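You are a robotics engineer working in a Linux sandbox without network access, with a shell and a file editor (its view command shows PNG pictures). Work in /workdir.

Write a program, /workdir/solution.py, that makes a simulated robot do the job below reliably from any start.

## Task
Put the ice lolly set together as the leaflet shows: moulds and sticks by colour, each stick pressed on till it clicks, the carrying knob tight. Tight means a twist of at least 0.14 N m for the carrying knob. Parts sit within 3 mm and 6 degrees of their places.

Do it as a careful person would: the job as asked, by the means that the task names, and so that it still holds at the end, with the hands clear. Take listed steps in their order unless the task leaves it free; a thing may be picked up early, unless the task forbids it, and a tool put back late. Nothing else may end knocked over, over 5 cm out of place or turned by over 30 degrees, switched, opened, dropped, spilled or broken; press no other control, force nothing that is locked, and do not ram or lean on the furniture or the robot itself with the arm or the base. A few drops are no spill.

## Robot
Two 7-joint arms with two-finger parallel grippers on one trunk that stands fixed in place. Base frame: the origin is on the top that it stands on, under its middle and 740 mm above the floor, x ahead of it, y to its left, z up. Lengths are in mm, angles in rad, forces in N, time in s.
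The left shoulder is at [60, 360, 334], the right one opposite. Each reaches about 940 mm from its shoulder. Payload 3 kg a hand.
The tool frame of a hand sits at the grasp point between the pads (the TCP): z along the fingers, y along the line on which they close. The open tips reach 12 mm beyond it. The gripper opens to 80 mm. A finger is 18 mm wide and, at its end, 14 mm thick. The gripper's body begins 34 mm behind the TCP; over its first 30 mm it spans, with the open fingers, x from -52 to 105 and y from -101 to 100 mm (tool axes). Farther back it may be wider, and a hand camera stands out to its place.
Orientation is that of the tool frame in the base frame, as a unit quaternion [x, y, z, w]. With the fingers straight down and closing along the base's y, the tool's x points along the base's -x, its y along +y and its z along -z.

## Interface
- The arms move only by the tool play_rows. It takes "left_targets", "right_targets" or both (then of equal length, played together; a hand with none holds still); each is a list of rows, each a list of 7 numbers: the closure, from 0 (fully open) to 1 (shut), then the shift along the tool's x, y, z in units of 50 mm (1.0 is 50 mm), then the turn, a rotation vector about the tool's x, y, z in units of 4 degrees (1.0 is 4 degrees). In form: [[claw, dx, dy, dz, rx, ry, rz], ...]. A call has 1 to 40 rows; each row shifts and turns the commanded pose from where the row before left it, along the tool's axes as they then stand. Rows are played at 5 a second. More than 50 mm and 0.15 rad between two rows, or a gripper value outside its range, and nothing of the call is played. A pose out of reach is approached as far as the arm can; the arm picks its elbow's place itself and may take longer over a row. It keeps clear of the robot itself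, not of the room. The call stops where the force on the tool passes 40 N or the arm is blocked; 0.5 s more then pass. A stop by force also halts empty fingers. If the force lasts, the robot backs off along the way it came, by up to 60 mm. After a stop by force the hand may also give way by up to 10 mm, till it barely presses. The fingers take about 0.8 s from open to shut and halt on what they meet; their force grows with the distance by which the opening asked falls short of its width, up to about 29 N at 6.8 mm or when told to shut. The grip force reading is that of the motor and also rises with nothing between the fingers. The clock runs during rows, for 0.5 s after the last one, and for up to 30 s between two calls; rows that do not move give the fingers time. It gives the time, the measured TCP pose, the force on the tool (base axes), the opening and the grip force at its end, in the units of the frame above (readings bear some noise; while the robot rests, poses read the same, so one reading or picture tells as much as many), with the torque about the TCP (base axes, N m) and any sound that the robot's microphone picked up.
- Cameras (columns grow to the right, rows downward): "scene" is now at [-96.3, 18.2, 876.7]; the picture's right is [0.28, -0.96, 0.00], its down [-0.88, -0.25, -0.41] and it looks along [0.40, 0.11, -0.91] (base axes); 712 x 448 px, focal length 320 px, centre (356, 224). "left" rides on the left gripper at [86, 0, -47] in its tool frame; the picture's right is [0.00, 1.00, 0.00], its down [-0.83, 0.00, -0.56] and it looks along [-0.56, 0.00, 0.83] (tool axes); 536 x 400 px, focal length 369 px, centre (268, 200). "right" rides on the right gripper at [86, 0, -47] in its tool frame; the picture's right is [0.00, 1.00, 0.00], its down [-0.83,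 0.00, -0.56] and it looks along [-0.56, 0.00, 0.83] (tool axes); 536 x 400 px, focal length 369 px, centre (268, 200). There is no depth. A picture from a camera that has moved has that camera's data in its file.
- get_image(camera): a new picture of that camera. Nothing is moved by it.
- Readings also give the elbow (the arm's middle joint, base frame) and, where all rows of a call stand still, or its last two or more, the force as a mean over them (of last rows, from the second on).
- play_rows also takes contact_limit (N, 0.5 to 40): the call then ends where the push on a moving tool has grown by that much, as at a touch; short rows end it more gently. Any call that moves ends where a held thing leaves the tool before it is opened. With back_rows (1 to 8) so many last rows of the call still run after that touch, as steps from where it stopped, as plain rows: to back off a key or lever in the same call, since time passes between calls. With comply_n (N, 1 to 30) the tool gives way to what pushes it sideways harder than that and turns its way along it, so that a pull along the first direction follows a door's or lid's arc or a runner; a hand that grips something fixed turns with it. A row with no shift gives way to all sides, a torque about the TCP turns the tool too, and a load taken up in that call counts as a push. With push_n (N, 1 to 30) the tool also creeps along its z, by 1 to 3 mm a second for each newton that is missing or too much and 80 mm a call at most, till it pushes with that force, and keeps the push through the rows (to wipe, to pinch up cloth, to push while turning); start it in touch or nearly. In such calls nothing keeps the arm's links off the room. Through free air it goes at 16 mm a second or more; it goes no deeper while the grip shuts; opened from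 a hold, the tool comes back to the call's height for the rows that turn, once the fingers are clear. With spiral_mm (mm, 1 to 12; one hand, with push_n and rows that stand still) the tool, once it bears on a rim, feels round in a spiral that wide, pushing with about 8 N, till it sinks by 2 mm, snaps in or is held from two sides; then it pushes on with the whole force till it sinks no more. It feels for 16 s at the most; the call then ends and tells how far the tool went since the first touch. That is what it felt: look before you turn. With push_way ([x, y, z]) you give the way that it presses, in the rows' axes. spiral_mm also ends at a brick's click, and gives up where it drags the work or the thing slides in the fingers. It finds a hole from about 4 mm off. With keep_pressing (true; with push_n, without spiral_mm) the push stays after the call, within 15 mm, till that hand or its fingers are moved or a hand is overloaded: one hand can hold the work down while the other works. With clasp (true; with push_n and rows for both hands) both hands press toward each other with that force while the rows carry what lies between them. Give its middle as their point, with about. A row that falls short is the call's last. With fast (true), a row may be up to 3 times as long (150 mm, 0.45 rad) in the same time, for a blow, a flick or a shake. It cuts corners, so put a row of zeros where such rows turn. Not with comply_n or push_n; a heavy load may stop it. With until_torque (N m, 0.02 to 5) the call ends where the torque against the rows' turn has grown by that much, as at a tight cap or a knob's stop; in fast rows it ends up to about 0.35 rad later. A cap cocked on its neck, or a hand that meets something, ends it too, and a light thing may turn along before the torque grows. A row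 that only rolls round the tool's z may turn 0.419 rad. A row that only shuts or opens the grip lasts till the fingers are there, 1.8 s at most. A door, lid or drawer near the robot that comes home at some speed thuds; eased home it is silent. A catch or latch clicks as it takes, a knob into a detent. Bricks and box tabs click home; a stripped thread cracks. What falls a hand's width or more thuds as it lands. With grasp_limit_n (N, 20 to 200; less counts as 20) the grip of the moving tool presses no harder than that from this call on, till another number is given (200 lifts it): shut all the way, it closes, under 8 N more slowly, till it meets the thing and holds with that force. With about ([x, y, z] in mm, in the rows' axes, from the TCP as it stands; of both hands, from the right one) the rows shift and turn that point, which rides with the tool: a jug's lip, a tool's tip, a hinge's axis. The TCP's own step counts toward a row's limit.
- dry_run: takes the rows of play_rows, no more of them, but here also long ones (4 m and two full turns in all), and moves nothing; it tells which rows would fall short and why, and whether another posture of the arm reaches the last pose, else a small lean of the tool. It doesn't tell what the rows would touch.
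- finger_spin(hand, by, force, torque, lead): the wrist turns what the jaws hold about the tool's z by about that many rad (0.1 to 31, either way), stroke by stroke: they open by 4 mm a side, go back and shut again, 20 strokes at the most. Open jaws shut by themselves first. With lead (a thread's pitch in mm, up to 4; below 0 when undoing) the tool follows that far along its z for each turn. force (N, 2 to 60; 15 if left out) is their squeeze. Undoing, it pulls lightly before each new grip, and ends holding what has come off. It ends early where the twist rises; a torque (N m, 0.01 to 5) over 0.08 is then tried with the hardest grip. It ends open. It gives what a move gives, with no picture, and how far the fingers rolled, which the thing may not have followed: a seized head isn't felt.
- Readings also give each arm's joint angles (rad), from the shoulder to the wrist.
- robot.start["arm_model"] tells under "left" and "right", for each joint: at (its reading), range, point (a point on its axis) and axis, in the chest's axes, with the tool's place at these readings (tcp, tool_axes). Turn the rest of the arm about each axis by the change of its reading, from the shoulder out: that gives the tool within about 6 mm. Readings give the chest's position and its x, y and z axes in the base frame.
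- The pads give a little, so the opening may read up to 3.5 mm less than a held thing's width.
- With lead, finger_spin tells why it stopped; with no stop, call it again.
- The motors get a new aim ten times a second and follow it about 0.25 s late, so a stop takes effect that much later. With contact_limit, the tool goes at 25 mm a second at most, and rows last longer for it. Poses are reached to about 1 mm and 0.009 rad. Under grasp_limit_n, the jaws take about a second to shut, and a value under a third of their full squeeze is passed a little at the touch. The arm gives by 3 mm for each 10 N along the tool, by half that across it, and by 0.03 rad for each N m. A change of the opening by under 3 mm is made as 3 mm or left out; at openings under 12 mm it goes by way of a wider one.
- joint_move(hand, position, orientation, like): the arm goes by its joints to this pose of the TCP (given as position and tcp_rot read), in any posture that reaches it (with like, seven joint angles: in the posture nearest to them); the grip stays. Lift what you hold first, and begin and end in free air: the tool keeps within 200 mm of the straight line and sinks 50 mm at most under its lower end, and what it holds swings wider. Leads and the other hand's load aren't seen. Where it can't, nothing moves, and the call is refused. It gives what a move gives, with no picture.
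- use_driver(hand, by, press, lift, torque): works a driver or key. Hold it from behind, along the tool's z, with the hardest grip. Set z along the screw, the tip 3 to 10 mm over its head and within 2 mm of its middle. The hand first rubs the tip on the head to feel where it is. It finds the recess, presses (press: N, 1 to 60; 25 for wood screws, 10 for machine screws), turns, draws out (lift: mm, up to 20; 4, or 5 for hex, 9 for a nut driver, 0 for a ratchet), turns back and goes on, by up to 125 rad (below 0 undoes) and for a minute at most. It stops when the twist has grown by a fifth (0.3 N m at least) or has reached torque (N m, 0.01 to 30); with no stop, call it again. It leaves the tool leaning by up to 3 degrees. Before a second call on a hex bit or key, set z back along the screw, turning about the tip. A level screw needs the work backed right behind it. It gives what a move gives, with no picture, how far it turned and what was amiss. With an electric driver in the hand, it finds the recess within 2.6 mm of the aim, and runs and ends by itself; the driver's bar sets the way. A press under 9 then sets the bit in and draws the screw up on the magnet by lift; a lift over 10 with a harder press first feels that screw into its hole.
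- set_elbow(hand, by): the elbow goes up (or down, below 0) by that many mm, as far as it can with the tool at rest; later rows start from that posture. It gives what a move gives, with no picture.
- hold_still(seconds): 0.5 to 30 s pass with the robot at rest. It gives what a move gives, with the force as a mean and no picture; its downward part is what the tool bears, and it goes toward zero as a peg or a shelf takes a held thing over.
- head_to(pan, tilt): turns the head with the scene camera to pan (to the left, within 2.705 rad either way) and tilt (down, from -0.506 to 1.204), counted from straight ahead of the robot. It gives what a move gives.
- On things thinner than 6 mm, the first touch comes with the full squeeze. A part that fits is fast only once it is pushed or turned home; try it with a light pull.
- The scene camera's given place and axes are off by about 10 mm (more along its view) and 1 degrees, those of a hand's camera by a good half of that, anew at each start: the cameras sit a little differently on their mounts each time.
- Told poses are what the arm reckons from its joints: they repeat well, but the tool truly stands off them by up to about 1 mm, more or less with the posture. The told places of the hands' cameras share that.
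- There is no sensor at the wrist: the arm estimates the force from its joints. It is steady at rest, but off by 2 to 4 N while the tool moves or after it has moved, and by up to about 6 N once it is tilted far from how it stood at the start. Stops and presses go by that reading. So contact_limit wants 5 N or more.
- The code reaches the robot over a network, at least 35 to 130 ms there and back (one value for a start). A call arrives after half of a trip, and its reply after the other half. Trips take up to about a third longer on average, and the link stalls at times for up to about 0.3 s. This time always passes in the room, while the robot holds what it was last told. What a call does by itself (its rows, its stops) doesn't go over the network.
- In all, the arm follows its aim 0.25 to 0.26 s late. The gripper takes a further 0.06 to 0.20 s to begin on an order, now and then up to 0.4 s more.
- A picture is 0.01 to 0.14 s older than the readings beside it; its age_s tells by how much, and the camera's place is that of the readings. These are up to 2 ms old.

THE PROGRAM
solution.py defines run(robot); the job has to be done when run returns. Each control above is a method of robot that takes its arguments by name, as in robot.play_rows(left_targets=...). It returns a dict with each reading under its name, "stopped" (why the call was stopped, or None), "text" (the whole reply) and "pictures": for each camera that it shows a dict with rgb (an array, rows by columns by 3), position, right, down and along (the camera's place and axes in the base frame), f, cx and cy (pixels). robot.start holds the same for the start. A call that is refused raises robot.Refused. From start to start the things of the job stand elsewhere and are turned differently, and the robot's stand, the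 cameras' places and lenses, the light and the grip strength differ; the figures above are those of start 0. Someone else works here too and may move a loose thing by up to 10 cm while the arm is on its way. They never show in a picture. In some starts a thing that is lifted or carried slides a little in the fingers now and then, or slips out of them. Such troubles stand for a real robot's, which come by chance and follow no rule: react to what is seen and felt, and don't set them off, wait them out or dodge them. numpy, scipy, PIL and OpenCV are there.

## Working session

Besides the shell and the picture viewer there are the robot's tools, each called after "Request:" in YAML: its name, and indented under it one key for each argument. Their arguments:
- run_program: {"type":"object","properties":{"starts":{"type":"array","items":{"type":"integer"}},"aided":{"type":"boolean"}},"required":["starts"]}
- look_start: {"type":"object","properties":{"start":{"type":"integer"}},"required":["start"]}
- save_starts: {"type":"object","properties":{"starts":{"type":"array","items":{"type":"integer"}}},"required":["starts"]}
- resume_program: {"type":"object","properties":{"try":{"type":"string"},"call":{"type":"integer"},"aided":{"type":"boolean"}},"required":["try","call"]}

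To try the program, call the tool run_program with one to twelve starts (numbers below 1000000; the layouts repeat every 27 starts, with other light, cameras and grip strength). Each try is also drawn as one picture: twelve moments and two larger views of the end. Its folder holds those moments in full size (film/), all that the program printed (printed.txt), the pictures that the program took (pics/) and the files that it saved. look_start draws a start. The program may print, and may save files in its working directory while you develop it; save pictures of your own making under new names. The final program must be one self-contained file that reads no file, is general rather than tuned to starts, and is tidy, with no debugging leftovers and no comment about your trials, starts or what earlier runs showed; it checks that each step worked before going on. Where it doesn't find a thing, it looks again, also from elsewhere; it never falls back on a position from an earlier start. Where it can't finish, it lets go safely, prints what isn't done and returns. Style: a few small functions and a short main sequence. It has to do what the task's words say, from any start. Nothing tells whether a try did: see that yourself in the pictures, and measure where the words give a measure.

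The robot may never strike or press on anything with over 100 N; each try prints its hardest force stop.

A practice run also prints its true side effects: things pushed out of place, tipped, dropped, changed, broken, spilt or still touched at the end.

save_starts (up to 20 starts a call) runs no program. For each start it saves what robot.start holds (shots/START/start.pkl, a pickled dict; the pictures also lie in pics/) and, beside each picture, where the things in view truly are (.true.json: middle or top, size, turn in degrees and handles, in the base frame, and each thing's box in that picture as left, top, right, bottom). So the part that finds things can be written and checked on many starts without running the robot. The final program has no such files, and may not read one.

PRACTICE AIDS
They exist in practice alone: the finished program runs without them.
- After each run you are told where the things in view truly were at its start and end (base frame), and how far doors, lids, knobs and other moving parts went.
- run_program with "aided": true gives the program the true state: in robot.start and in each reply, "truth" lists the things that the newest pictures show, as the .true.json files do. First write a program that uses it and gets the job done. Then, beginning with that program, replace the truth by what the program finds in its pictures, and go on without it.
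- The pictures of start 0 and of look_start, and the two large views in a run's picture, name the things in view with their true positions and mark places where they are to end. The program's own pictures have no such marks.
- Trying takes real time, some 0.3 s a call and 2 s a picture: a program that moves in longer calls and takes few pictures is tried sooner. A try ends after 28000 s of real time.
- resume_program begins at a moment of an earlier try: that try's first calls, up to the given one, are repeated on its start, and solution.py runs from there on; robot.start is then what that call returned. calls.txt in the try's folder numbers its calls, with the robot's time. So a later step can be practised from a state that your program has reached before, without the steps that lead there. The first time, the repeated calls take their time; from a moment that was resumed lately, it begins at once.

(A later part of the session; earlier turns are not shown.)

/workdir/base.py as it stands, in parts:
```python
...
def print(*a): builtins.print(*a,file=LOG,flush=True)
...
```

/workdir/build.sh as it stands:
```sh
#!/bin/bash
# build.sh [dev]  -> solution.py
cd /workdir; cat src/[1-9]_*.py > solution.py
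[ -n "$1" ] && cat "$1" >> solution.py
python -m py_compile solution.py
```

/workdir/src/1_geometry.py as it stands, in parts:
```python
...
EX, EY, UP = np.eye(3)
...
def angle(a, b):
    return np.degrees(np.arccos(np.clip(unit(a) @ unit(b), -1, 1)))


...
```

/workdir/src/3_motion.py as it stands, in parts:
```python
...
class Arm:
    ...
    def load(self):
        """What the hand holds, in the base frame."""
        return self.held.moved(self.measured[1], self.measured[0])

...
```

```bash
cd /workdir; cat src/3_motion.py src/4_table.py
```

```text
# ---------------------------------------------------------------- moving an arm

PARKED = np.array([0.3, -0.7, 0, 1.6, 0, 1.7, 0])
READY = np.array([0.35, -0.35, 0, 2.1, 0, 1.39, 0])
OPEN, SHUT = 80.0, 0.0
HOVER = 90


class Setback(Exception):
    """A step did not work out; looking again and starting it anew may help."""


class NoWay(Setback):
    """An arm cannot get to a goal."""


@dataclass(eq=False)
class Goal:
    """A tool pose, the posture to take it in, and what that costs."""
    cost: float
    position: np.ndarray
    axes: np.ndarray
    posture: np.ndarray


class Arm:
    """One arm: its commanded pose, what it holds, and the moves that it can make."""

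    def __init__(self, robot, side, table):
        self.robot, self.side, self.table = robot, side, table
        self.other = None
        self.held = None
        self.opening = OPEN
        self.camera = Camera()
        self.read(robot.start)
        self.position, self.axes = self.measured

    def read(self, reply):
        self.measured = (np.array(reply[self.side + "_position"], float),
                         Rotation.from_quat(reply[self.side + "_tcp_rot"]).as_matrix())
        self.posture = np.array(reply[self.side + "_joint angles"], float)
        self.force = np.array(reply[self.side + "_force"], float)
        self.gap = reply[self.side + "_finger_gap"]
        if self.held and ("left the tool" in (reply["stopped"] or "") or self.gap < 1.5):
            lost, self.held = self.held, None
            self.position, self.axes = self.measured
            raise Setback(f"the {lost.name} slipped out of the fingers")
        return reply

    def play(self, rows, **options):
        """Play rows of (shift in mm, turn in degrees), given in the tool's axes."""
        claw = 1 - self.opening / OPEN
        rows = [[claw, *(np.array(row[:3]) / 50).tolist(), *(np.array(row[3:]) / 4).tolist()] for row in rows]
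        reply = self.read(self.robot.play_rows(**{self.side + "_targets": rows}, **options))
        if reply["stopped"] or "push_n" in options:
            self.position, self.axes = self.measured
        return reply

    def line(self, position, axes=None, step=25, **options):
        """Move the tool along a straight line; returns why it was stopped, if it was."""
        axes = self.axes if axes is None else axes
        shift = position - self.position
        spin = np.degrees(Rotation.from_matrix(self.axes.T @ axes).as_rotvec())
        count = int(np.clip(np.ceil(max(norm(shift) / step, norm(spin) / 6)), 1, 40))
        rows = [[*(shift @ self.axes @ turn(spin, i / count) / count), *(spin / count)] for i in range(count)]
        self.position, self.axes = position, axes
        return self.play(rows, **options)["stopped"]

    def grip(self, opening):
        self.opening = opening
        self.play([np.zeros(6)])
        return self.gap

    def let_go(self, opening):
        """Open the fingers and draw back along them."""
        self.held = None
        self.grip(opening)
        self.line(self.position - HOVER * self.axes[:, 2])

    def tool_balls(self, gap=None):
        balls = hand_balls(self.gap if gap is None else gap)
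        return np.vstack([balls, part_balls(self.held)]) if self.held else balls

    def body(self, posture=None):
        """Balls that cover the whole arm, with what it holds."""
        position, axes, links = forward(self.side, self.posture if posture is None else posture)
        return np.concatenate([links, carried(self.tool_balls(), position, axes)], -2)

    def rivals(self, posture=None):
        """Balls that cover the rest of the robot, with the other arm as it stands or in this posture."""
        body = self.other.body(posture)
        return np.vstack([TRUNK, body[:14], body[14::3]])

    def best_posture(self, position, axes, things, rivals):
        """The easiest posture for a tool pose in which the links stay clear, as a Goal, or None."""
        found = postures(self.side, position, axes)
        costs = strain(found)
        order = np.argsort(costs)[:25]
        if not len(order):
            return None
        links = forward(self.side, found[order])[2]
        free = clearance(links, things) > 20
        free &= separation(links[:, 4:], rivals) > 20
        best = order[free.argmax()]
        return Goal(costs[best], position, axes, found[best]) if free.any() else None

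    def follow(self, posture, position, axes):
        """The posture that a short straight move from `posture` would end in, or None."""
        found = postures(self.side, position, axes, 240)
        change = abs(found - posture) @ np.array([0.4, 1, 0.4, 1, 1, 1, 0.6])
        costs = strain(found) + 3 * change + np.where(change > 1.6, np.inf, 0)
        return found[costs.argmin()] if np.isfinite(costs).any() else None

    def raised(self, posture):
        """Postures like this one with the tool higher up."""
        position, axes, _ = forward(self.side, posture)
        found = []
        for lift, draw in ((90, 0), (90, 0.1), (200, 0), (200, 0.15), (200, -0.2)):
            spot = position + UP * lift + (SHOULDER[self.side] - position) * [draw, draw, 0]
            found.append(self.follow(posture, spot, axes))
        return [posture for posture in found if posture is not None]

    def leg_is_free(self, start, end, things, rivals):
        """Whether the joints can go straight from one posture to another."""
        path = np.linspace(start, end, 6 + int(abs(end - start).max() * 14))
        position, axes, links = forward(self.side, path)
        if (position[:, 2].min() < position[[0, -1], 2].min() - 40
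                or norm(position - np.linspace(position[0], position[-1], len(path)), axis=1).max() > 180):
            return False
        balls = np.concatenate([links[:, 4:], carried(self.tool_balls(), position, axes)], 1)
        rooms = (clearance(balls, things), separation(balls[:, ::2], rivals),
                 separation(balls[:, 10::2], links[0, :2]))
        return all(room.min() >= min(30, room[[0, -1]].min() - 2) for room in rooms)

    def routes(self, goal):
        """Free chains of postures that lead to the goal, the shortest first."""
        things, rivals = self.table.things(), self.rivals()
        hubs = [READY, np.append(READY[:6], self.posture[6]), np.append(READY[:6], goal[6]), PARKED]
        stops = [[None] + self.raised(self.posture), [None] + hubs, [None] + self.raised(goal)]
        chains = [[self.posture] + [q for q in chain if q is not None] + [goal] for chain in product(*stops)]
        known = {}

        def free(start, end):
            key = start.tobytes(), end.tobytes()
            if key not in known:
                known[key] = self.leg_is_free(start, end, things, rivals)
            return known[key]

        chains.sort(key=lambda chain: abs(np.diff(chain, axis=0)).sum() + len(chain))
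        return (chain[1:] for chain in chains if all(map(free, chain, chain[1:])))

    def swing(self, position, axes, posture):
        reply = self.robot.joint_move(hand=self.side, position=position.tolist(), like=posture.tolist(),
                                      orientation=Rotation.from_matrix(axes).as_quat().tolist())
        self.position, self.axes = position, axes
        if self.read(reply)["stopped"]:
            self.position, self.axes = self.measured
            raise Setback(f"the {self.side} arm was stopped on its way")

    def travel(self, goal):
        """Go through free air to a Goal."""
        for _ in range(3):
            before = self.posture
            for chain, _ in zip(self.routes(goal.posture), range(6)):
                try:
                    for posture in chain[:-1]:
                        self.swing(*forward(self.side, posture)[:2], posture)
                    return self.swing(goal.position, goal.axes, goal.posture)
                except self.robot.Refused:
                    if self.posture is not before:
                        break
            if self.posture is before:
                break
        raise NoWay(f"the {self.side} arm found no way")

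    def park(self):
        if abs(self.posture - PARKED).max() > 0.3:
            self.travel(Goal(0, *forward(self.side, PARKED)[:2], PARKED))

    def look(self):
        """A new picture from this hand's camera."""
        fingers = np.vstack([carried(finger_balls(arm.gap), *arm.measured) for arm in (self, self.other)])
        return View(self.robot.get_image(camera=self.side)["pictures"][self.side], self.camera, fingers)

    def load(self):
        """What the hand holds, in the base frame."""
        return self.held.moved(self.measured[1], self.measured[0])

    def hold(self, part):
        self.held = part.moved(self.measured[1].T, -self.measured[0] @ self.measured[1])

    def viewpoints(self, target, distance, leans=(0, 15, 30, -15), yaws=range(0, 360, 30)):
        """Goals from which the camera sees the target from this far, the easiest first."""
        things, balls, rivals = self.table.things(), self.tool_balls(), self.rivals()
        standoff = CAMERA + distance * unit(np.array([-0.47, 0, 0.88]))
        goals = []
        for lean, yaw in product(leans, yaws):
            axes = turn(UP, yaw) @ DOWN @ turn(EY, lean)
            position = target - axes @ standoff
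            hand = carried(balls, position, axes)
            if clearance(hand, things) > 25 and separation(hand, rivals) > 45:
                goal = self.best_posture(position, axes, things, rivals)
                if goal:
                    goals.append(replace(goal, cost=goal.cost + abs(lean - 10) / 40))
        return sorted(goals, key=lambda goal: goal.cost)


# ---------------------------------------------------------------- finding things

STEPS = [(kind, colour) for kind in ("mould", "stick")
         for colour in ("blue", "green", "purple", "yellow", "white", "red")] + [("knob", "grey")]
# Spots (x, y) that the left hand's camera looks at from high up, with the hand's yaw and lean; mirrored for the right.
OVERVIEW = ((330, 280, 0, 30), (340, 260, -90, 5), (330, 40, -40, 30))
WIDER_OVERVIEW = ((220, 120, -30, 20), (380, 470, 20, 30), (430, 230, -45, 10), (200, 480, 60, 10))


class Table:
    """What is known of the things on the table."""

    def __init__(self):
        self.stand = self.leaflet = None
        self.holders = []
        self.loose = {}
        self.done_up = set()

    def things(self, but=None):
        fixed = [piece for thing in (self.stand, self.leaflet) if thing for piece in thing.pieces()]
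        return fixed + self.holders + [part for key, part in self.loose.items() if key != but]

    @property
    def fitted(self):
        return self.stand.fitted if self.stand else ()


def overview(arm, spots):
    arm.other.park()
    if not arm.held:
        arm.grip(OPEN)
    sign, views = (1 if arm.side == "left" else -1), []
    for x, y, yaw, lean in spots:
        for goal in arm.viewpoints(np.array([x, sign * y, 0.0]), 480, (lean,), (sign * yaw,)):
            arm.travel(goal)
            views.append(arm.look())
    return views


def look_around(arm, target, distance, count):
    """Pictures of a spot from several sides."""
    arm.other.park()
    goals, views = arm.viewpoints(target, distance), []
    while goals and len(views) < count:
        def cost(goal):
            sight = target - goal.position - goal.axes @ CAMERA
            alike = sum(np.exp(-(angle(sight, target - view.eye) / 30) ** 2) for view in views)
            return goal.cost + 0.2 * abs(goal.posture - arm.posture).max() + 6 * alike
        goal = min(goals, key=cost)
        goals.remove(goal)
        try:
            arm.travel(goal)
        except NoWay:
            goals = goals[::2]
            continue
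        views.append(arm.look())
    if not views:
        raise Setback(f"the {arm.side} hand found no place to look from")
    return views


def find_block(kind, volume, around):
    yaws = range(-30, 31, 5) if kind == "leaflet" else range(-90, 90, 6)
    (score, block), = volume.search([Block(kind, np.zeros(3), yaw) for yaw in yaws], count=1)
    if score < 0.3:
        raise Setback(f"the {kind} is not to be seen")
    return refine(block, volume.views, (6, 6, 0, 0, 0, 3), around, reaches=(12, 4))[0]


def find_stand(volume, fitted):
    (score, stand), = volume.search([Stand(np.zeros(3), yaw, fitted) for yaw in range(0, 360, 8)], count=1)
    if score < 0.3:
        raise Setback("the stand is not to be seen")
    return stand


def calibrate(arm, table, views):
    """Find how the hand's camera truly sits, from pictures of the stand; returns all the pictures."""
    volume = Volume(views, 8)
    table.leaflet = find_block("leaflet", volume, [])
    table.stand = find_stand(volume, table.fitted)
    views = views + look_around(arm, table.stand.foot + UP * 35, 210, 3)
    table.stand, edges = refine(table.stand, views, (6, 6, 0, 0, 0, 4), [table.leaflet],
                                camera_spread=(5, 5, 5, 0.6, 0.6, 0.6), reaches=(36, 14, 7, 3, 3))
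    if edges < 0.5:
        arm.camera = Camera()
        raise Setback(f"the {arm.side} camera does not show the stand clearly")
    arm.camera.calibrated = True
    return views


def with_pin(holder, moulds):
    """The mould holder and its pin for the knob, which is on the side away from the moulds."""
    pins = [Round("pin", "wood", holder.foot + turn(UP, holder.yaw + yaw) @ EX * 75) for yaw in range(0, 360, 90)]
    return [holder, max(pins, key=lambda pin: sum(norm(pin.foot - mould.foot) for mould in moulds))]


def take_stock(arms, table, views):
    """Find everything that is on the table in these pictures; returns the parts that are missing."""
    volume = Volume(views, 8)
    table.leaflet = find_block("leaflet", volume, [])
    table.stand = refine(find_stand(volume, table.fitted), views, (5, 5, 0, 0, 0, 4), [table.leaflet],
                         reaches=(20, 7, 3))[0]
    holders = [find_block(kind, volume, table.stand.pieces()) for kind in ("mould holder", "stick holder")]
    known, table.holders, table.loose = table.holders, holders, {}
    wanted = [key for key in STEPS if key not in table.fitted + tuple(arm.held.key for arm in arms if arm.held)]
    for key in wanted[:1]:
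        score, part = match(table.stand.seat(*key), views, table.things(), (2, 2, 6, 5, 5, 0))
        if score > 0.45:
            table.loose[key] = part
    found = find_parts([key for key in wanted if key not in table.loose], views, table.things())
    table.loose.update((part.key, part) for part in found)
    moulds = [part for part in found if part.kind == "mould"]
    table.holders += known[2:] or with_pin(holders[0], moulds)[1:]
    return [key for key in wanted if key not in table.loose]


def survey(arms, table):
    """Look over the whole table with both hands, and from further places if a part is missing."""
    views = []
    for arm in arms:
        seen = overview(arm, OVERVIEW)
        views += seen if arm.camera.calibrated else calibrate(arm, table, seen)
    if take_stock(arms, table, views):
        take_stock(arms, table, views + [view for arm in arms[::-1] for view in overview(arm, WIDER_OVERVIEW)])


def see_again(table, key, views, spread):
    """Bring a loose part's place up to date; it has to be about where it was."""
    score, part = match(table.loose[key], views, table.things(but=key), spread, (24, 9, 3))
    if score < 0.36:
        raise Setback(f"the {part.name} is not where it was")
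    table.loose[key] = part
    return part


def see_stand(table, view, around, spread=(3, 3, 0.5, 0, 0, 2)):
    stand, edges = refine(table.stand, [view], spread, around, reaches=(24, 8, 3))
    if edges < 0.38:
        raise Setback("the stand is not where it was")
    table.stand = replace(stand, foot=stand.foot * [1, 1, 0])
    return stand
```

```bash
cd /workdir; cat src/5_job.py; cat test_plan.py; cat dev.py
```

```text
# ---------------------------------------------------------------- planning how to hold a part

# Heights above a part's foot at which it is held: to be put in, and to be handed over.
UPPER_GRIP = {"mould": 66, "stick": 64, "knob": 75}
LOWER_GRIPS = {"mould": (16, 8), "stick": (17, 10, 23), "knob": (32, 22, 12)}


@dataclass
class Grasp:
    """How an arm takes a part: at which height, pitched by how much against its axis, and with which tool axes."""
    arm: Arm
    height: float
    pitch: float
    axes: np.ndarray
    opening: float
    hover: Goal = None

    def pose(self, part):
        """The tool's position and axes for the part as it now lies."""
        across = frame(-part.axis, self.axes @ turn(EY, -self.pitch) @ EX)
        return part.at(self.height), across @ turn(EY, self.pitch)


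def width_at(kind, height):
    return 2 * max(radius for low, high, radius in DRUMS[kind] if low <= height <= high)


def in_hand(part, height, pitch):
    """A part in the tool's frame, held that way."""
    axis = turn(EY, -pitch) @ -UP
    return replace(part, foot=-height * axis, axis=axis)


def reach(arm, position, axes, back, gap, things, rivals):
    """The Goal from which the tool can go straight by `-back` to this pose, or None if it is not free."""
    hand = carried(hand_balls(gap), position + np.outer((0, 0.15, 0.3, 0.6, 1), back), axes)
    room = clearance(hand, things).min()
    if room < 1 or separation(hand[0], rivals) < 12 or separation(hand[-1], rivals) < 42:
        return None
    there = arm.best_posture(position, axes, things, rivals)
    above = arm.follow(there.posture, position + back, axes) if there else None
    if above is None or separation(forward(arm.side, above)[2][4:], rivals) < 42:
        return None
    return Goal(max(there.cost, strain(above)) + 4 / (room + 1), position + back, axes, above)


def grasps(arm, part, ways, rivals):
    """All free Grasps of a part by this arm in the given ways (height, pitch)."""
    things, found = arm.table.things(but=part.key), []
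    for (height, pitch), roll in product(ways, range(0, 360, 15)):
        axes = frame(-part.axis) @ turn(UP, roll) @ turn(EY, pitch)
        if axes[2, 2] > -0.55 and part.foot[2] < 150:
            continue
        for spare in (18, 10):
            gap = width_at(part.kind, height) + spare
            if clearance(carried(hand_balls(gap), part.at(height), axes), [part]) < 0.5:
                continue
            hover = reach(arm, part.at(height), axes, -HOVER * axes[:, 2], gap, things, rivals)
            if hover:
                cost = hover.cost + 4 / spare + 1 + axes[2, 2] + 0.15 * abs(hover.posture - arm.posture).max()
                found.append(Grasp(arm, height, pitch, axes, gap, replace(hover, cost=cost)))
                break
    return found


def placements(arm, held, rivals):
    """Goals above the part's seat from which this arm can lower it in, the easiest first."""
    seat, things = arm.table.stand.seat(*held.key), arm.table.things(but=held.key)
    gap = width_at(held.kind, UPPER_GRIP[held.kind]) + 14
    goals = []
    for roll in range(0, 360, 15):
        axes = turn(UP, roll) @ frame(held.axis).T
        goals.append(reach(arm, seat.foot - axes @ held.foot, axes, UP * (150 - seat.foot[2]), gap, things, rivals))
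    return sorted(filter(None, goals), key=lambda goal: goal.cost + 0.15 * abs(goal.posture - arm.posture).max())


def choose_grasp(arms, part, pitches=(0, 15, -15, 30, -30), hand_over=True):
    """The best Grasp from which the part can be put in, straight away or by way of the other hand."""
    upper, options = UPPER_GRIP[part.kind], []
    for pitch, arm in product(pitches, arms):
        if options and min(cost for cost, _ in options) < abs(pitch) / 12 + 1:
            break
        found = grasps(arm, part, [(upper, pitch)], arm.rivals(PARKED))
        goals = placements(arm, in_hand(part, upper, pitch), arm.rivals(PARKED)) if found else []
        options += [(grasp.hover.cost + goals[0].cost + abs(pitch) / 12, grasp) for grasp in found if goals]
    if hand_over and min([cost for cost, _ in options] + [9]) > 5:
        for arm, (rank, height) in product(arms, enumerate(LOWER_GRIPS[part.kind])):
            ways = [(height, -pitch) for pitch in range(60, 181, 15)]
            options += [(grasp.hover.cost + 4 + rank / 3 + abs(grasp.pitch + 100) / 60, grasp)
                        for grasp in grasps(arm, part, ways, arm.rivals(PARKED))]
    if not options:
        raise Setback(f"neither hand can get at the {part.name}")
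    return min(options, key=lambda option: option[0])[1]


def meeting(giver):
    """Where the giver holds the part out, as a Goal, and the Grasp with which the other hand takes it."""
    taker, held, things = giver.other, giver.held, giver.table.things()
    side, upper = (1 if taker.side == "left" else -1), UPPER_GRIP[held.kind]
    offers = []
    for x, rise, bearing, roll in product((330, 400), (20, 45, 70), (60, 90, 120), range(0, 360, 30)):
        axes = turn(UP, side * bearing) @ turn(EY, 90 - rise) @ turn(UP, roll) @ frame(held.axis).T
        position = np.array([x, 0, 390]) - axes @ held.at(upper)
        if axes[2, 2] < 0.1 and clearance(carried(giver.tool_balls(), position, axes), things) > 30:
            goal = giver.best_posture(position, axes, things, giver.rivals(PARKED))
            offers += [replace(goal, cost=goal.cost + abs(rise - 50) / 40)] if goal else []
    best = []
    for offer in sorted(offers, key=lambda goal: goal.cost)[:12]:
        rivals = np.vstack([TRUNK, forward(giver.side, offer.posture)[2],
                            carried(hand_balls(giver.gap)[len(finger_balls(0)):], offer.position, offer.axes)])
        found = grasps(taker, held.moved(offer.axes, offer.position), [(upper, 0)], rivals)
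        best += [(offer.cost + grasp.hover.cost, offer, grasp) for grasp in found]
    if not best:
        raise Setback(f"the hands find no way to pass the {held.name}")
    return min(best, key=lambda option: option[0])[1:]


# ---------------------------------------------------------------- the steps of the job

def close_on(grasp, part):
    """From the hover, put the fingers round the part and shut them."""
    arm = grasp.arm
    position, axes = grasp.pose(part)
    arm.line(position - 35 * axes[:, 2], axes)
    if arm.line(position, step=6, contact_limit=11) and norm(arm.position - position) > 4:
        raise Setback(f"the fingers met something on their way to the {part.name}")
    if abs(arm.grip(SHUT) - width_at(part.kind, grasp.height)) > 4.5:
        arm.grip(grasp.opening)
        raise Setback(f"the fingers missed the {part.name}")
    arm.hold(part)
    axis = unit(arm.held.axis * [1, 0, 1])
    arm.held = replace(part, foot=arm.held.at(grasp.height) * [1, 0, 1] - grasp.height * axis, axis=axis)


def take(arms, table, key, **choices):
    """Grip a loose part; returns the arm that has it."""
    part, views = table.loose[key], []
    if angle(part.axis, UP) > 8:
        arm = min(arms, key=lambda arm: abs(norm((part.middle - SHOULDER[arm.side])[:2]) - 520))
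        views = look_around(arm, part.middle, 200, 2)
        part = see_again(table, key, views, (3, 3, 3, 6, 6, 6))
    grasp = choose_grasp(arms, part, **choices)
    arm = grasp.arm
    arm.other.park()
    arm.grip(grasp.opening)
    arm.travel(grasp.hover)
    part = see_again(table, key, [arm.look()], (1.5, 1.5, 0.5, 2, 2, 2) if views else (2, 2, 1.2, 3, 3, 3))
    close_on(grasp, part)
    del table.loose[key]
    return arm


def hand_over(giver):
    """Pass the part to the other hand, which takes it by its upper end; returns that arm."""
    offer, grasp = meeting(giver)
    taker = grasp.arm
    taker.park()
    giver.travel(offer)
    taker.grip(grasp.opening)
    taker.travel(grasp.hover)
    score, part = match(giver.load(), [taker.look()], [], (3, 3, 3, 7, 7, 7), (36, 12, 3))
    if score < 0.3:
        raise Setback(f"the {part.name} is not as it should be in the {giver.side} hand")
    close_on(grasp, part)
    giver.let_go(giver.gap + 22)
    giver.park()
    return taker


def aim(arm, table, height, spread):
    """Look at the stand and the held part, and bring the part's foot over its seat at this height."""
    view = arm.look()
    score, part = match(arm.load(), [view], table.things(), spread, (24, 9, 3), arm.measured[1])
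    if score < 0.3:
        raise Setback(f"the {part.name} is not as it should be in the hand")
    arm.hold(part)
    stand = see_stand(table, view, [part])
    upright = Rotation.from_rotvec(np.cross(part.axis, UP)).as_matrix() @ arm.measured[1]
    spot = stand.socket(part.colour) + UP * height
    arm.line(spot - upright @ arm.held.foot, upright, step=20)


def bring(arm, table):
    """Carry the held part to just above its seat."""
    goals = placements(arm, arm.held, arm.rivals(PARKED))
    if not goals:
        raise Setback(f"the {arm.side} hand cannot get the {arm.held.name} to its place")
    arm.other.park()
    arm.travel(goals[0])
    mouth = {"mould": 35, "stick": 87.5, "knob": 64}[arm.held.kind]
    aim(arm, table, mouth + 12, (1.5, 0.5, 3, 0.7, 4, 0.7))
    aim(arm, table, {"mould": 38, "stick": 56, "knob": 67}[arm.held.kind], (0.7, 0.4, 2, 0.4, 1.5, 0.4))


def press(arm, table, force):
    """Push the held part down into its seat."""
    key, still = arm.held.key, [np.zeros(6)] * 14
    way = (-UP @ arm.axes).tolist()
    reply = arm.play(still, push_n=force, push_way=way)
    if "snap" in str(reply.get("heard")) or "click" in str(reply.get("heard")):
        table.done_up.add(key)
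    return arm.load().foot[2] - SEAT_HEIGHT[key[0]]


def put_in(arm, table):
    kind = arm.held.kind
    bring(arm, table)
    force, allowed = {"mould": (9, 6), "stick": (15, 6), "knob": (7, 11)}[kind]
    if press(arm, table, force) > allowed:
        arm.play([np.zeros(6)] * 6, push_n=force, push_way=(-UP @ arm.axes).tolist(), spiral_mm=3)
        if arm.load().foot[2] - SEAT_HEIGHT[kind] > allowed:
            raise Setback(f"the {arm.held.name} did not go in")


def tighten(arm, table):
    """Screw the gripped knob down until the twist has risen."""
    key, arm.held = arm.held.key, None
    for _ in range(6):
        reply = arm.read(arm.robot.finger_spin(hand=arm.side, by=14, force=15, torque=0.25, lead=1.25))
        arm.position, arm.axes = arm.measured
        if reply["stopped"]:
            break
    if "twist" in (reply["stopped"] or ""):
        table.done_up.add(key)


def is_started(part, table):
    """Whether a part stands in its own seat, though perhaps not all the way down."""
    off = part.foot - table.stand.seat(*part.key).foot
    return norm(off[:2]) < 4 and off[2] < 12 and angle(part.axis, UP) < 8


def check_seat(arm, table, key):
    """Look at a part that has been put in, and count it as fitted if it is home."""
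    view = arm.look()
    stand = see_stand(table, view, [table.stand.seat(*key)])
    seat = stand.seat(*key)
    score, part = match(seat, [view], table.things(), (0.4, 0.4, 5, 0.8, 0.8, 0), (24, 9, 3))
    if score < 0.35:
        raise Setback(f"the {part.name} is not in its place")
    if (part.foot - seat.foot)[2] < 2.5 and (key[0] == "mould" or key in table.done_up):
        table.stand = replace(table.stand, fitted=table.fitted + (key,))
    else:
        table.loose[key] = part


def advance(arms, table, key):
    """Take one part a stage further: from where it lies into its seat, or from there home."""
    arm = next((arm for arm in arms if arm.held), None)
    if not arm and key not in table.loose:
        raise Setback(f"the {table.stand.seat(*key).name} is nowhere to be seen")
    if not arm and is_started(table.loose[key], table):
        arm = take(arms, table, key, pitches=(0,), hand_over=False)
        if key[0] == "knob":
            tighten(arm, table)
        else:
            press(arm, table, 24)
            table.done_up.add(key)
    else:
        if not arm:
            arm = take(arms, table, key)
            arm.line(arm.position + UP * 110)
        if arm.held.polar(np.zeros(3))[0] < 45:
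            arm = hand_over(arm)
        put_in(arm, table)
    arm.let_go(width_at(key[0], UPPER_GRIP[key[0]]) + 14)
    check_seat(arm, table, key)


def stand_back(arms):
    """After a setback, bring both hands into free air."""
    for arm in sorted(arms, key=lambda arm: bool(arm.held)):
        if not arm.held and abs(arm.posture - PARKED).max() > 0.3:
            arm.let_go(min(arm.gap + 12, OPEN))
        elif arm.position[2] < 220:
            arm.line(arm.position + UP * 110)


def run(robot):
    table = Table()
    arms = left, right = Arm(robot, "left", table), Arm(robot, "right", table)
    left.other, right.other = right, left
    for arm in arms:
        arm.line(np.append(arm.position[:2], 470), step=40)
    for _ in range(8):
        try:
            survey(arms, table)
            for key in STEPS:
                for _ in range(4):
                    if key not in table.fitted:
                        advance(arms, table, key)
            break
        except Setback as setback:
            print(setback)
            stand_back(arms)
    for arm in arms:
        arm.park()
exec(open('/workdir/dev.py').read())
for f in ('3_motion','4_table','5_job'): exec(compile(open(f'/workdir/src/{f}.py').read(),f,'exec'))
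F=pickle.load(open('/tmp/found.pkl','rb'))
class Rb: start=pickle.load(open('shots/0/start.pkl','rb'))
for d in SETS:
    V,T=dataset(d);t=T['ice lolly stand'];B,found=F[d];tb=Table();tb.stand=Stand(np.array(t['centre'])*[1,1,0.],t['yaw']);tb.leaflet=B[2];tb.holders=B[:2];tb.loose={(p.kind,p.colour):p for p in found}
    arms=L,R=Arm(Rb,'left',tb),Arm(Rb,'right',tb);L.other,R.other=R,L;L.posture=R.posture=PARKED;print(d,end=' ')
    for key in STEPS:
        p=tb.loose[key];t0=time.time()
        try:
            g=choose_grasp(arms,p);s=f'{key[0][0]}{key[1][0]}:{g.arm.side[0]}{g.pitch}/{g.hover.cost:.1f}'
            if g.height<45:
                g.arm.held=in_hand(p,g.height,g.pitch);g.arm.gap=width_at(p.kind,g.height);o,h=meeting(g.arm);s+=f'[h{g.height} z{angle(g.axes[:,2],-UP):.0f} meet {o.cost:.1f} {h.hover.cost:.1f}]'
        except Setback as e: s=f'<<{e}>>'
        L.held=R.held=None;print(s,f'({time.time()-t0:.0f}s)' if time.time()-t0>2 else '',end=' ',flush=True)
        del tb.loose[key];tb.stand=replace(tb.stand,fitted=tb.fitted+(key,))
    print()
import json,glob,cv2,pickle,time,sys,numpy as np
np.set_printoptions(linewidth=200,precision=2,suppress=True)
for f in ('1_geometry','2_vision'): exec(compile(open(f'/workdir/src/{f}.py').read(),f,'exec'))
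def draw(v,pts,sc=2,col=(255,255,0),im=None):
    if im is None: im=cv2.resize(np.clip(v.tone[:,:,::-1],0,255).astype(np.uint8),None,fx=sc,fy=sc,interpolation=cv2.INTER_CUBIC)
    for p in pts:
        if np.abs(p).max()<5000: cv2.circle(im,tuple(np.round(((p+.5)*sc-.5)*8).astype(int).tolist()),8,col,-1,cv2.LINE_AA,3)
    return im
def show(v,things,around=(),sc=2,im=None,col=(255,255,0)):
    pts=[np.zeros((0,2))]
    for t in things:
        P=np.vstack([p.outline(v.eye)[0] for p in t.pieces()]);pts.append(v.pixels(P[v.shows(P,t.pieces()+[a for a in around if a is not t])]))
    return draw(v,np.vstack(pts),sc,col,im)
def cut(v,im,c,half=60,sc=2,out=300):
    p=(v.pixels(c)+.5)*sc;k=half*v.focus/max((c-v.eye)@v.axes[2],50)*sc
    M=np.array([[2*k/out,0,p[0]-k],[0,2*k/out,p[1]-k]]);return cv2.warpAffine(im,M,(out,out),flags=cv2.WARP_INVERSE_MAP|cv2.INTER_LINEAR)
def sheet(ims,cols,f='/workdir/v/a.png'):
    ims=list(ims)
    while len(ims)%cols: ims.append(ims[0]*0)
    cv2.imwrite(f,np.vstack([np.hstack(ims[i:i+cols]) for i in range(0,len(ims),cols)]))
def dataset(d):
    D=pickle.load(open(f'/workdir/runs/{d}/data.pkl','rb'));cams={'left':Camera(),'right':Camera()};V=[]
    for p in D['pics']:
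        if p['cam']=='scene': continue
        v=View(p,cams[p['cam']],carried(hand_balls(p['gap'])[:120],p['tcp'],p['rot']));v.tag,v.cam,v.pic=p['tag'],p['cam'],p;V.append(v)
    return V,D['truth']
SETS=['014_start%d'%s for s in (0,38,45,22,53,15)]
def calibrated(d):
    V,T=dataset(d);t=T['ice lolly stand'];S={}
    for cam in('left','right'):
        s=Stand(np.array(t['centre'])*[1,1,0.],t['yaw'])
        S[cam],q=refine(s,[v for v in V if v.cam==cam and v.tag in('stand','survey')],[6,6,0,0,0,4],camera_spread=[5,5,5,.6,.6,.6],reaches=(24,8,4,3))
    for v in V: v.settle()
    return V,T,S
def tname(k,c): return 'carrying knob' if k=='knob' else f'{c} lolly {k}'
ALL=[(k,c) for k in('mould','stick') for c in SOCKET_ORDER]+[('knob','grey')]
def tblocks(T):
    B=[]
    for n,k in(('mould holder',)*2,('stick holder',)*2,('ice lolly set leaflet','leaflet')):
        if n in T: B.append(Block(k,np.array(T[n]['centre'])*[1,1,0.],T[n]['yaw']+90))
    return B
def residuals(piece,v,around,acc):
    P,W=piece.outline(v.eye);m=v.shows(P,around)
    if m.sum()<3: return
    P,W=P[m],W[m];px=v.pixels(P);n=unit(v.pixels(P+.1*W)-px)@[[0,1],[-1,0]]
    h,r=piece.polar(P);rad=unit(P-piece.foot-h[:,None]*piece.axis)
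    jh=((v.pixels(P+.1*piece.axis)-px)*n).sum(1)*10;jr=((v.pixels(P+.1*rad)-px)*n).sum(1)*10
    o,c=v.edges_across(px,n,4);c=c*np.exp(-.5*(o/2.)**2);k=c.argmax(1);i=np.arange(len(k))
    for a in i:
        rim=abs(W[a]@piece.axis)<1e-6
        key=(piece.kind,'rim',round(h[a],1),round(r[a],1)) if rim else (piece.kind,'side',*PROFILES[piece.kind][np.searchsorted(PROFILES[piece.kind][:,0],h[a])-1])
        acc.setdefault(key,[]).append((jh[a],jr[a],o[a,k[a]],c[a,k[a]]))
def report(acc):
    for key in sorted(acc):
        a=np.array(acc[key]);w=a[:,3].copy()
        if len(a)<20: continue
        for _ in range(6):
            J=a[:,:2];x=np.linalg.solve((J.T*w)@J+np.diag([3 if key[1]=='rim' else 1e6,3]),J.T@(w*a[:,2]));e=a[:,2]-J@x;w=a[:,3]/(1+(e/.8)**2)
        print(key[0],key[1],float(key[2]),float(key[3]),'n',len(a),'clar %.2f'%a[:,3].mean(),'dh,dr',x,'mad %.2f'%np.median(abs(e)))
def blocks(W,around):
    vol=Volume(W,8);found=[]
    for k in BLOCKS:
        r=vol.search([Block(k,np.zeros(3),y) for y in (range(-20,21,5) if k=='leaflet' else range(-90,90,6))],count=1)
        found.append(refine(r[0][1],[w for w in W if w.tag=='survey'],[6,6,0,0,0,3],around+found,reaches=(12,4))[0])
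    return found
```

```bash
cd /workdir; cat collect_main.py; ls runs/014_start0 runs/014_start0/pics | head -30; cat runs/014_start0/calls.txt | head -5; python - <<'E'
import pickle
D=pickle.load(open('runs/014_start0/data.pkl','rb'))
for k,v in D['truth'].items(): print(k,v)
E
```

```text
import pickle,time
LOG=open('log.txt','w')
def log(*a): print(*a,file=LOG,flush=True)
class Table:
    def __init__(s,T):
        st=T['ice lolly stand'];s.stand=Stand(np.array(st['centre'])*[1,1,0.],st['yaw'])
        s.blocks=[Block('leaflet',np.array([s.stand.foot[0]+180,s.stand.foot[1],0]))]
        if 'bread crumbs canister' in T: s.blocks=[Block('leaflet',np.array(T['bread crumbs canister']['centre'])*[1,1,0.]+[-235,160,0])]
        if 'ice lolly set leaflet' in T: s.blocks=[Block('leaflet',np.array(T['ice lolly set leaflet']['centre'])*[1,1,0.])]
        s.parts=[Round('knob','grey',np.array(t['centre'])*[1,1,0.]+[0,0,16]) for n,t in T.items() if 'mould' in n or 'stick' in n or 'knob' in n]
    def things(s): return s.blocks+s.stand.rounds()+s.parts
def truth(r): return {t['name']:t for t in (r['truth']['things'] if isinstance(r['truth'],dict) else r['truth'])}
def run(robot):
    T=truth(robot.start);table=Table(T)
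    L,R=Arm(robot,'left',table),Arm(robot,'right',table);L.other,R.other=R,L
    data=[]
    jm=robot.joint_move
    def jm2(**k):
        try: return jm(**k)
        except robot.Refused as e:
            A=L if k['hand']=='left' else R
            path=np.linspace(A.posture,k['like'],20)
            log('REFUSED',A.side,np.round(k['position']),np.round(k['like'],2),'sep',separation(A.body(path)[:,4:],A.rivals()).round()[::3],str(e)[:90]);raise
    robot.joint_move=jm2
    def pic(cam,tag):
        r=robot.get_image(camera=cam);T.update(truth(r));p=dict(r['pictures'][cam]);p.update(cam=cam,tag=tag,truth=truth(r))
        if cam!='scene': A=L if cam=='left' else R;p.update(tcp=A.measured[0],rot=A.measured[1],gap=A.gap,q=A.posture)
        data.append(p)
    for A in (L,R): A.line(np.array([*A.position[:2],470.]),step=40)
    R.park()
    def go(A,g):
        t=time.time()
        try: A.travel(g);log(A.side,g.position.round(),round(g.cost,2),g.posture.round(2),round(separation(A.body()[4:],A.rivals())),round(time.time()-t,1));return True
        except Setback as e: log(e)
    for A,sg in ((L,1),(R,-1)):
        for x,y,yaw,lean in ((350,330,0,30),(340,260,-90,5),(330,40,-40,30)):
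            G=A.viewpoints(np.array([x,sg*y+25,0.]),480,(lean,),(sg*yaw,))
            if G and go(A,G[0]): pic(A.side,'survey')
            else: log('no survey',x,y)
        L.table=R.table=table=Table(T);S=table.stand.foot
        G=A.viewpoints(S+UP*35,210);used=[]
        for k in range(3):
            g=min(G,key=lambda g:g.cost+sum(np.exp(-(angle(g.axes[:,0],u.axes[:,0])/60)**2)*5 for u in used));used.append(g)
            if go(A,g): pic(A.side,'stand')
        todo=[n for n,t in T.items() if ('knob' in n or ('lolly' in n and 'leaflet' not in n and 'stand' not in n and (t['tilt']>0 or 'white' in n or 'yellow' in n)))]
        for n in todo:
            c=np.array(T[n]['centre']);o=np.hypot(*(c-SHOULDER[A.side])[:2]);o2=np.hypot(*(c-SHOULDER[A.other.side])[:2])
            if abs(o-520)>abs(o2-520): continue
            G=A.viewpoints(c,180)
            if not G: log('no view',n);continue
            if go(A,G[0]): pic(A.side,n)
            if T[n]['tilt']==0 and 'knob' not in n: continue
            g=min(G,key=lambda g:g.cost+np.exp(-(angle(g.axes[:,0],G[0].axes[:,0])/60)**2)*5)
            if go(A,g): pic(A.side,n)
        A.park()
    pickle.dump(dict(pics=data,truth=T),open('data.pkl','wb'))
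runs/014_start0:
calls.txt
data.pkl
film
film.png
log.txt
pics
printed.txt
solution.py

runs/014_start0/pics:
000_left.json
000_left.png
000_right.json
000_right.png
000_scene.json
000_scene.png
006_left.json
006_left.png
008_left.json
008_left.png
011_left.json
011_left.png
013_left.json
013_left.png
016_left.json
016_left.png
019_left.json
019_left.png
021_left.json
1 1.8 s play_rows
2 3.1 s play_rows
3 5.4 s joint_move
4 6.7 s joint_move
5 6.8 s get_image
ice lolly stand {'name': 'ice lolly stand', 'centre': [193.0, 59.0, 32.0], 'size': [174.0, 174.0, 64.0], 'yaw': 103.0, 'tilt': 0, 'foot_top_z': [0.0, 64.0]}
red lolly mould {'name': 'red lolly mould', 'centre': [299.0, 304.0, 42.0], 'size': [38.0, 36.0, 75.0], 'yaw': -94.0, 'tilt': 0, 'foot_top_z': [4.0, 79.0]}
yellow lolly mould {'name': 'yellow lolly mould', 'centre': [223.0, 379.0, 42.0], 'size': [38.0, 36.0, 75.0], 'yaw': -94.0, 'tilt': 0, 'foot_top_z': [4.0, 79.0]}
green lolly mould {'name': 'green lolly mould', 'centre': [214.0, 239.0, 42.0], 'size': [38.0, 36.0, 75.0], 'yaw': -94.0, 'tilt': 0, 'foot_top_z': [4.0, 79.0]}
blue lolly mould {'name': 'blue lolly mould', 'centre': [294.0, 234.0, 42.0], 'size': [38.0, 36.0, 75.0], 'yaw': -94.0, 'tilt': 0, 'foot_top_z': [4.0, 79.0]}
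purple lolly mould {'name': 'purple lolly mould', 'centre': [303.0, 374.0, 42.0], 'size': [38.0, 36.0, 75.0], 'yaw': -94.0, 'tilt': 0, 'foot_top_z': [4.0, 79.0]}
white lolly mould {'name': 'white lolly mould', 'centre': [219.0, 309.0, 42.0], 'size': [38.0, 36.0, 75.0], 'yaw': -94.0, 'tilt': 0, 'foot_top_z': [4.0, 79.0]}
red lolly stick {'name': 'red lolly stick', 'centre': [212.0, -248.0, 43.0], 'size': [45.0, 45.0, 76.0], 'yaw': -171.0, 'tilt': 14, 'foot_top_z': [0.0, 86.0]}
yellow lolly stick {'name': 'yellow lolly stick', 'centre': [341.0, -116.0, 46.0], 'size': [45.0, 45.0, 76.0], 'yaw': -91.0, 'tilt': 0, 'foot_top_z': [8.0, 84.0]}
green lolly stick {'name': 'green lolly stick', 'centre': [260.0, -184.0, 46.0], 'size': [45.0, 45.0, 76.0], 'yaw': -91.0, 'tilt': 0, 'foot_top_z': [8.0, 84.0]}
blue lolly stick {'name': 'blue lolly stick', 'centre': [261.0, -114.0, 46.0], 'size': [45.0, 45.0, 76.0], 'yaw': -91.0, 'tilt': 0, 'foot_top_z': [8.0, 84.0]}
purple lolly stick {'name': 'purple lolly stick', 'centre': [340.0, -186.0, 46.0], 'size': [45.0, 45.0, 76.0], 'yaw': -91.0, 'tilt': 0, 'foot_top_z': [8.0, 84.0]}
white lolly stick {'name': 'white lolly stick', 'centre': [338.0, -256.0, 46.0], 'size': [45.0, 45.0, 76.0], 'yaw': -91.0, 'tilt': 0, 'foot_top_z': [8.0, 84.0]}
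carrying knob {'name': 'carrying knob', 'centre': [419.0, 350.0, 22.0], 'size': [38.0, 38.0, 82.0], 'yaw': -138.0, 'tilt': 97, 'foot_top_z': [-9.0, 53.0]}
bread crumbs canister {'name': 'bread crumbs canister', 'centre': [750.0, -100.0, 285.0], 'size': [94.0, 94.0, 160.0], 'yaw': 19.0, 'tilt': 0, 'foot_top_z': [205.0, 365.0]}
rice vinegar bottle {'name': 'rice vinegar bottle', 'centre': [750.0, 250.0, 320.0], 'size': [64.0, 64.0, 230.0], 'yaw': -11.0, 'tilt': 0, 'foot_top_z': [205.0, 435.0]}
mould holder {'name': 'mould holder', 'centre': [294.0, 304.0, 15.0], 'size': [210.0, 210.0, 30.0], 'yaw': -94.0, 'tilt': 0, 'foot_top_z': [0.0, 30.0]}
ice lolly set leaflet {'name': 'ice lolly set leaflet', 'centre': [515.0, 60.0, 133.0], 'size': [420.0, 193.0, 265.0], 'yaw': -90.0, 'tilt': 0, 'foot_top_z': [0.0, 265.0]}
stick holder {'name': 'stick holder', 'centre': [300.0, -185.0, 22.0], 'size': [210.0, 150.0, 44.0], 'yaw': -91.0, 'tilt': 0, 'foot_top_z': [0.0, 44.0]}
```

```bash
cd /workdir; cat > devlog.py <<'E'


# ================= development wrapper =================
import time as _time, traceback as _tb, pickle as _pk
np.set_printoptions(linewidth=200, precision=1, suppress=True)
_LOG = open('log.txt', 'w')
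_S = dict(t=0, n=0, truth={}, pic='')
def log(*a): print(f"[{_S['n']:3d} {_S['t']:5.0f}]", *a, file=_LOG, flush=True)
def _tname(p): return 'carrying knob' if p.kind == 'knob' else f'{p.colour} lolly {p.kind}'
def _vs(p):
    s = f'{p.name} mid {p.middle} tilt {angle(p.axis, UP):.1f}'
    t = _S['truth'].get(_tname(p))
    return s + (f" | err {p.middle - t['centre']} true tilt {t['tilt']}" if t else '')
class _Proxy:
    def __init__(s, r): s._r, s.start, s.Refused = r, r.start, r.Refused
    def __getattr__(s, name):
        f = getattr(s._r, name)
        def g(**k):
            try: r = f(**k)
            except s.Refused as e:
                log('   REFUSED', name, k.get('hand'), np.round(k.get('position', 0)), str(e)[:140]); raise
            _S['n'] += 1; _S['t'] = r.get('t', _S['t'])
            if 'truth' in r and name == 'get_image':
                _S['truth'] = {t['name']: t for t in (r['truth']['things'] if isinstance(r['truth'], dict) else r['truth'])}
            if name == 'get_image': return r
            side = k.get('hand') or ('left' if 'left_targets' in k else 'right')
            opts = {a: b for a, b in k.items() if a not in ('left_targets', 'right_targets', 'hand', 'position', 'orientation', 'like', 'push_way')}
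            if r.get('stopped') or r.get('heard') or 'push_n' in k or name == 'finger_spin' or _VERBOSE:
                log('   ', name, side, opts, np.array(r[side + '_position']), 'gap', r[side + '_finger_gap'], 'F', np.array(r[side + '_force']), r.get('stopped') or '', r.get('heard') or '')
                if name == 'finger_spin' or 'spiral_mm' in k: log('      ', {a: b for a, b in r.items() if not a.startswith(('left', 'right', 'chest', 'head', 'text', 'pictures', 'truth', 'stopped'))})
            return r
        return g
_VERBOSE = False
def _wrap(name, before=None, after=None):
    f = globals()[name]
    def g(*a, **k):
        t = _time.process_time()
        if before: log(name, before(*a, **k))
        try: r = f(*a, **k)
        except Setback as e:
            if not hasattr(e, 'seen'): e.seen = 1; log('!!', name, e)
            raise
        t = _time.process_time() - t
        if after: log(name, '->', after(r, *a, **k), f'({t:.0f}s)' if t > 2 else '')
        return r
    globals()[name] = g
def _stand(s):
    t = _S['truth'].get('ice lolly stand')
    return f'{s.foot} {s.yaw % 360:.1f}' + (f" | err {(s.foot - t['centre'])[:2]} {(s.yaw - t['yaw'] + 180) % 360 - 180:.1f}" if t else '')
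_wrap('calibrate', None, lambda r, arm, table, v: f'{arm.side} {arm.camera.error} stand {_stand(table.stand)}')
_wrap('take_stock', None, lambda r, arms, table, v: f'missing {r} stand {_stand(table.stand)} ' + ''.join(f"\n      {p.name} {p.middle} {angle(p.axis, UP):.0f} {getattr(p, 'score', 0):.2f}" for p in table.loose.values()))
_wrap('advance', lambda arms, table, key: f'======== {key}')
_wrap('choose_grasp', None, lambda g, *a, **k: f'{g.arm.side} h{g.height} pitch {g.pitch} open {g.opening:.0f} cost {g.hover.cost:.1f} z {g.axes[:, 2] * 10}')
_wrap('see_again', None, lambda p, *a, **k: _vs(p) + f" score {_S['score']:.2f}")
_wrap('see_stand', None, lambda s, *a, **k: _stand(s) + f" edges {_S['edges']:.2f}")
_wrap('close_on', None, lambda r, g, p: f'gap {g.arm.gap} at {g.arm.measured[0]}')
_wrap('aim', None, lambda r, arm, *a: f"held {arm.held.foot} {arm.held.axis * 57.3} score {_S['score']:.2f} {_vs(_S['part'])}")
_wrap('press', None, lambda r, *a: f'{r:.1f}')
_wrap('hand_over', lambda g: g.side, lambda r, *a: f"score {_S['score']:.2f} {_vs(_S['part'])}")
_wrap('check_seat', None, lambda r, arm, table, key: f"{key in table.fitted} score {_S['score']:.2f} {_vs(_S['part'])}")
for _n in ('take', 'put_in', 'survey', 'tighten', 'stand_back'): _wrap(_n)
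_match, _refine = match, refine
def match(*a, **k):
    _S['score'], _S['part'] = r = _match(*a, **k); return r
def refine(*a, **k):
    r = _refine(*a, **k); _S['edges'] = r[1]; return r
_run = run
def run(robot):
    t = _time.process_time()
    try: _run(_Proxy(robot))
    except Exception: log(_tb.format_exc()); print(_tb.format_exc()[-400:])
    log('end, cpu', round(_time.process_time() - t))
E
./build.sh devlog.py && echo ok
```

```text
ok
```

Request:
run_program:
  starts: [3]
  aided: true

```text
start 3: the program ran to its end; ended at 357 s after 167 calls; force stops 0; side effects: il mould blue is still touched; picture: runs/015_start3/film.png
truly, at the start (base frame, mm): ice lolly stand middle [252.0, 35.0, 32.0], turned -179.0 degrees; red lolly mould middle [348.0, 293.0, 42.0], turned -95.0 degrees; yellow lolly mould middle [274.0, 369.0, 42.0], turned -95.0 degrees; green lolly mould middle [263.0, 230.0, 42.0], turned -95.0 degrees; blue lolly mould middle [343.0, 223.0, 42.0], turned -95.0 degrees; purple lolly mould middle [354.0, 363.0, 42.0], turned -95.0 degrees; white lolly mould middle [269.0, 300.0, 42.0], turned -95.0 degrees; red lolly stick middle [266.0, -256.0, 46.0], turned -104.0 degrees; yellow lolly stick middle [379.0, -140.0, 46.0], turned -104.0 degrees; green lolly stick middle [284.0, -189.0, 46.0], turned -104.0 degrees; blue lolly stick middle [301.0, -121.0, 46.0], turned -104.0 degrees; purple lolly stick middle [361.0, -208.0, 46.0], turned -104.0 degrees; white lolly stick middle [344.0, -276.0, 46.0], turned -104.0 degrees; carrying knob middle [418.0, 287.0, 57.0], turned -95.0 degrees; bread crumbs canister middle [800.0, -100.0, 285.0], turned 19.0 degrees; ice lolly set leaflet middle [565.0, 60.0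, 133.0], turned -90.0 degrees
truly, at the end (base frame, mm): ice lolly stand middle [252.0, 35.0, 32.0], turned -179.0 degrees; red lolly mould middle [348.0, 293.0, 42.0], turned -95.0 degrees; yellow lolly mould middle [274.0, 369.0, 42.0], turned -95.0 degrees; green lolly mould middle [263.0, 230.0, 42.0], turned -95.0 degrees; blue lolly mould middle [353.0, -270.0, 776.0], turned 25.0 degrees; purple lolly mould middle [354.0, 363.0, 42.0], turned -95.0 degrees; white lolly mould middle [269.0, 300.0, 42.0], turned -95.0 degrees; red lolly stick middle [266.0, -256.0, 46.0], turned -104.0 degrees; yellow lolly stick middle [379.0, -140.0, 46.0], turned -104.0 degrees; green lolly stick middle [284.0, -189.0, 46.0], turned -104.0 degrees; blue lolly stick middle [301.0, -121.0, 46.0], turned -104.0 degrees; purple lolly stick middle [361.0, -208.0, 46.0], turned -104.0 degrees; white lolly stick middle [344.0, -276.0, 46.0], turned -104.0 degrees; carrying knob middle [418.0, 287.0, 57.0], turned -95.0 degrees
the blue mould is not as it should be in the hand
the blue mould is not as it should be in the hand
the blue mould is not as it should be in the hand
the blue mould is not as it should be in the hand
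the blue mould is not as it should be in the hand
the blue mould is not as it should be in the hand
the blue mould is not as it should be in the hand
the blue mould is not as it should be in the hand
```

```bash
cd /workdir; head -50 runs/015_start3/log.txt; ls runs/015_start3/pics | grep png | head -30
```

```text
[ 16    24] calibrate -> left [-1.5 -1.4 -5.5  0.   0.  -0.1] stand [252.2  34.6   0. ] 180.6 | err [ 0.2 -0.4] -0.4 
[ 30    48] calibrate -> right [-4.6 -5.2 -9.4  0.1 -0.4  0.3] stand [251.7  34.9   0. ] 180.5 | err [-0.3 -0.1] -0.5 
[ 30    48] take_stock -> missing [] stand [252.   34.8   0. ] 180.6 | err [-0.  -0.2] -0.4 
      green mould [263.  229.3  42.7] 1 0.60
      blue mould [342.3 223.1  43.2] 0 0.60
      white mould [268.3 299.4  42.9] 1 0.59
      purple mould [353.8 363.8  42.9] 2 0.59
      blue stick [ 300.9 -120.9   45.8] 0 0.58
      yellow mould [271.8 364.8  43.3] 7 0.58
      green stick [ 283.4 -188.8   45.9] 1 0.57
      purple stick [ 360.8 -208.7   46. ] 1 0.56
      red stick [ 266.4 -257.2   45.8] 1 0.56
      carrying knob [418.3 287.3  56.9] 1 0.55
      red mould [348.4 292.   42.4] 1 0.54
      yellow stick [ 377.9 -140.9   45.8] 1 0.52
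      white stick [ 342.3 -276.9   45.9] 3 0.42 (11s)
[ 30    48] advance ======== ('mould', 'blue')
[ 30    48] choose_grasp -> right h66 pitch 0 open 55 cost 0.7 z [ -0.1   0.  -10. ] 
[ 33    63] see_again -> blue mould mid [342.  222.8  41.2] tilt 1.6 | err [-1.  -0.2 -0.8] true tilt 0 score 0.54 
[ 36    68] close_on -> gap 37.2 at [341.8 221.9  69.7] 
[ 39    72] !! aim the blue mould is not as it should be in the hand
[ 55    99] take_stock -> missing [] stand [252.2  34.8   0. ] 180.6 | err [ 0.2 -0.2] -0.4 
      yellow mould [275.3 368.9  43.4] 2 0.63
      white mould [268.9 299.5  43.6] 1 0.63
      purple mould [352.9 364.6  43.5] 4 0.58
      green mould [263.3 228.7  43.1] 2 0.57
      red mould [347.8 294.   42.9] 2 0.55
      red stick [ 266.4 -256.8   45.2] 2 0.53
      green stick [ 283.7 -188.3   45.2] 3 0.53
      carrying knob [417.9 287.4  58. ] 0 0.51
      blue stick [ 300.9 -121.    44.9] 4 0.47
      purple stick [ 361.3 -208.5   44.7] 0 0.46
      yellow stick [ 378.5 -140.4   43.8] 1 0.45
      white stick [ 343.3 -276.9   46.9] 0 0.43 (14s)
[ 55    99] advance ======== ('mould', 'blue')
[ 57   116] !! aim the blue mould is not as it should be in the hand
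[ 73   140] take_stock -> missing [] stand [252.4  34.5   0. ] 180.5 | err [ 0.4 -0.5] -0.5 
      yellow mould [275.5 368.7  43.5] 2 0.64
      white mould [268.9 299.1  43.5] 1 0.63
      green mould [263.5 228.9  42.8] 1 0.59
      purple mould [353.4 362.3  42.8] 1 0.58
      red mould [348.2 293.2  42.7] 1 0.57
      red stick [ 266.2 -257.2   44.6] 2 0.54
      carrying knob [418.6 286.7  57.6] 0 0.54
      green stick [ 283.6 -188.6   45.2] 2 0.52
      purple stick [ 361.4 -209.    44.6] 1 0.48
      blue stick [ 301.  -121.1   45.2] 4 0.47
      yellow stick [ 378.2 -140.7   44.3] 2 0.45
      white stick [ 343.2 -277.    46.8] 1 0.42 (14s)
[ 73   140] advance ======== ('mould', 'blue')
000_left.png
000_right.png
000_scene.png
007_left.png
010_left.png
012_left.png
015_left.png
018_left.png
020_left.png
025_right.png
028_right.png
030_right.png
033_right.png
035_right.png
038_right.png
042_right.png
050_right.png
056_left.png
059_left.png
061_left.png
065_right.png
067_right.png
070_right.png
073_right.png
079_left.png
081_left.png
083_left.png
087_right.png
089_right.png
092_right.png
```

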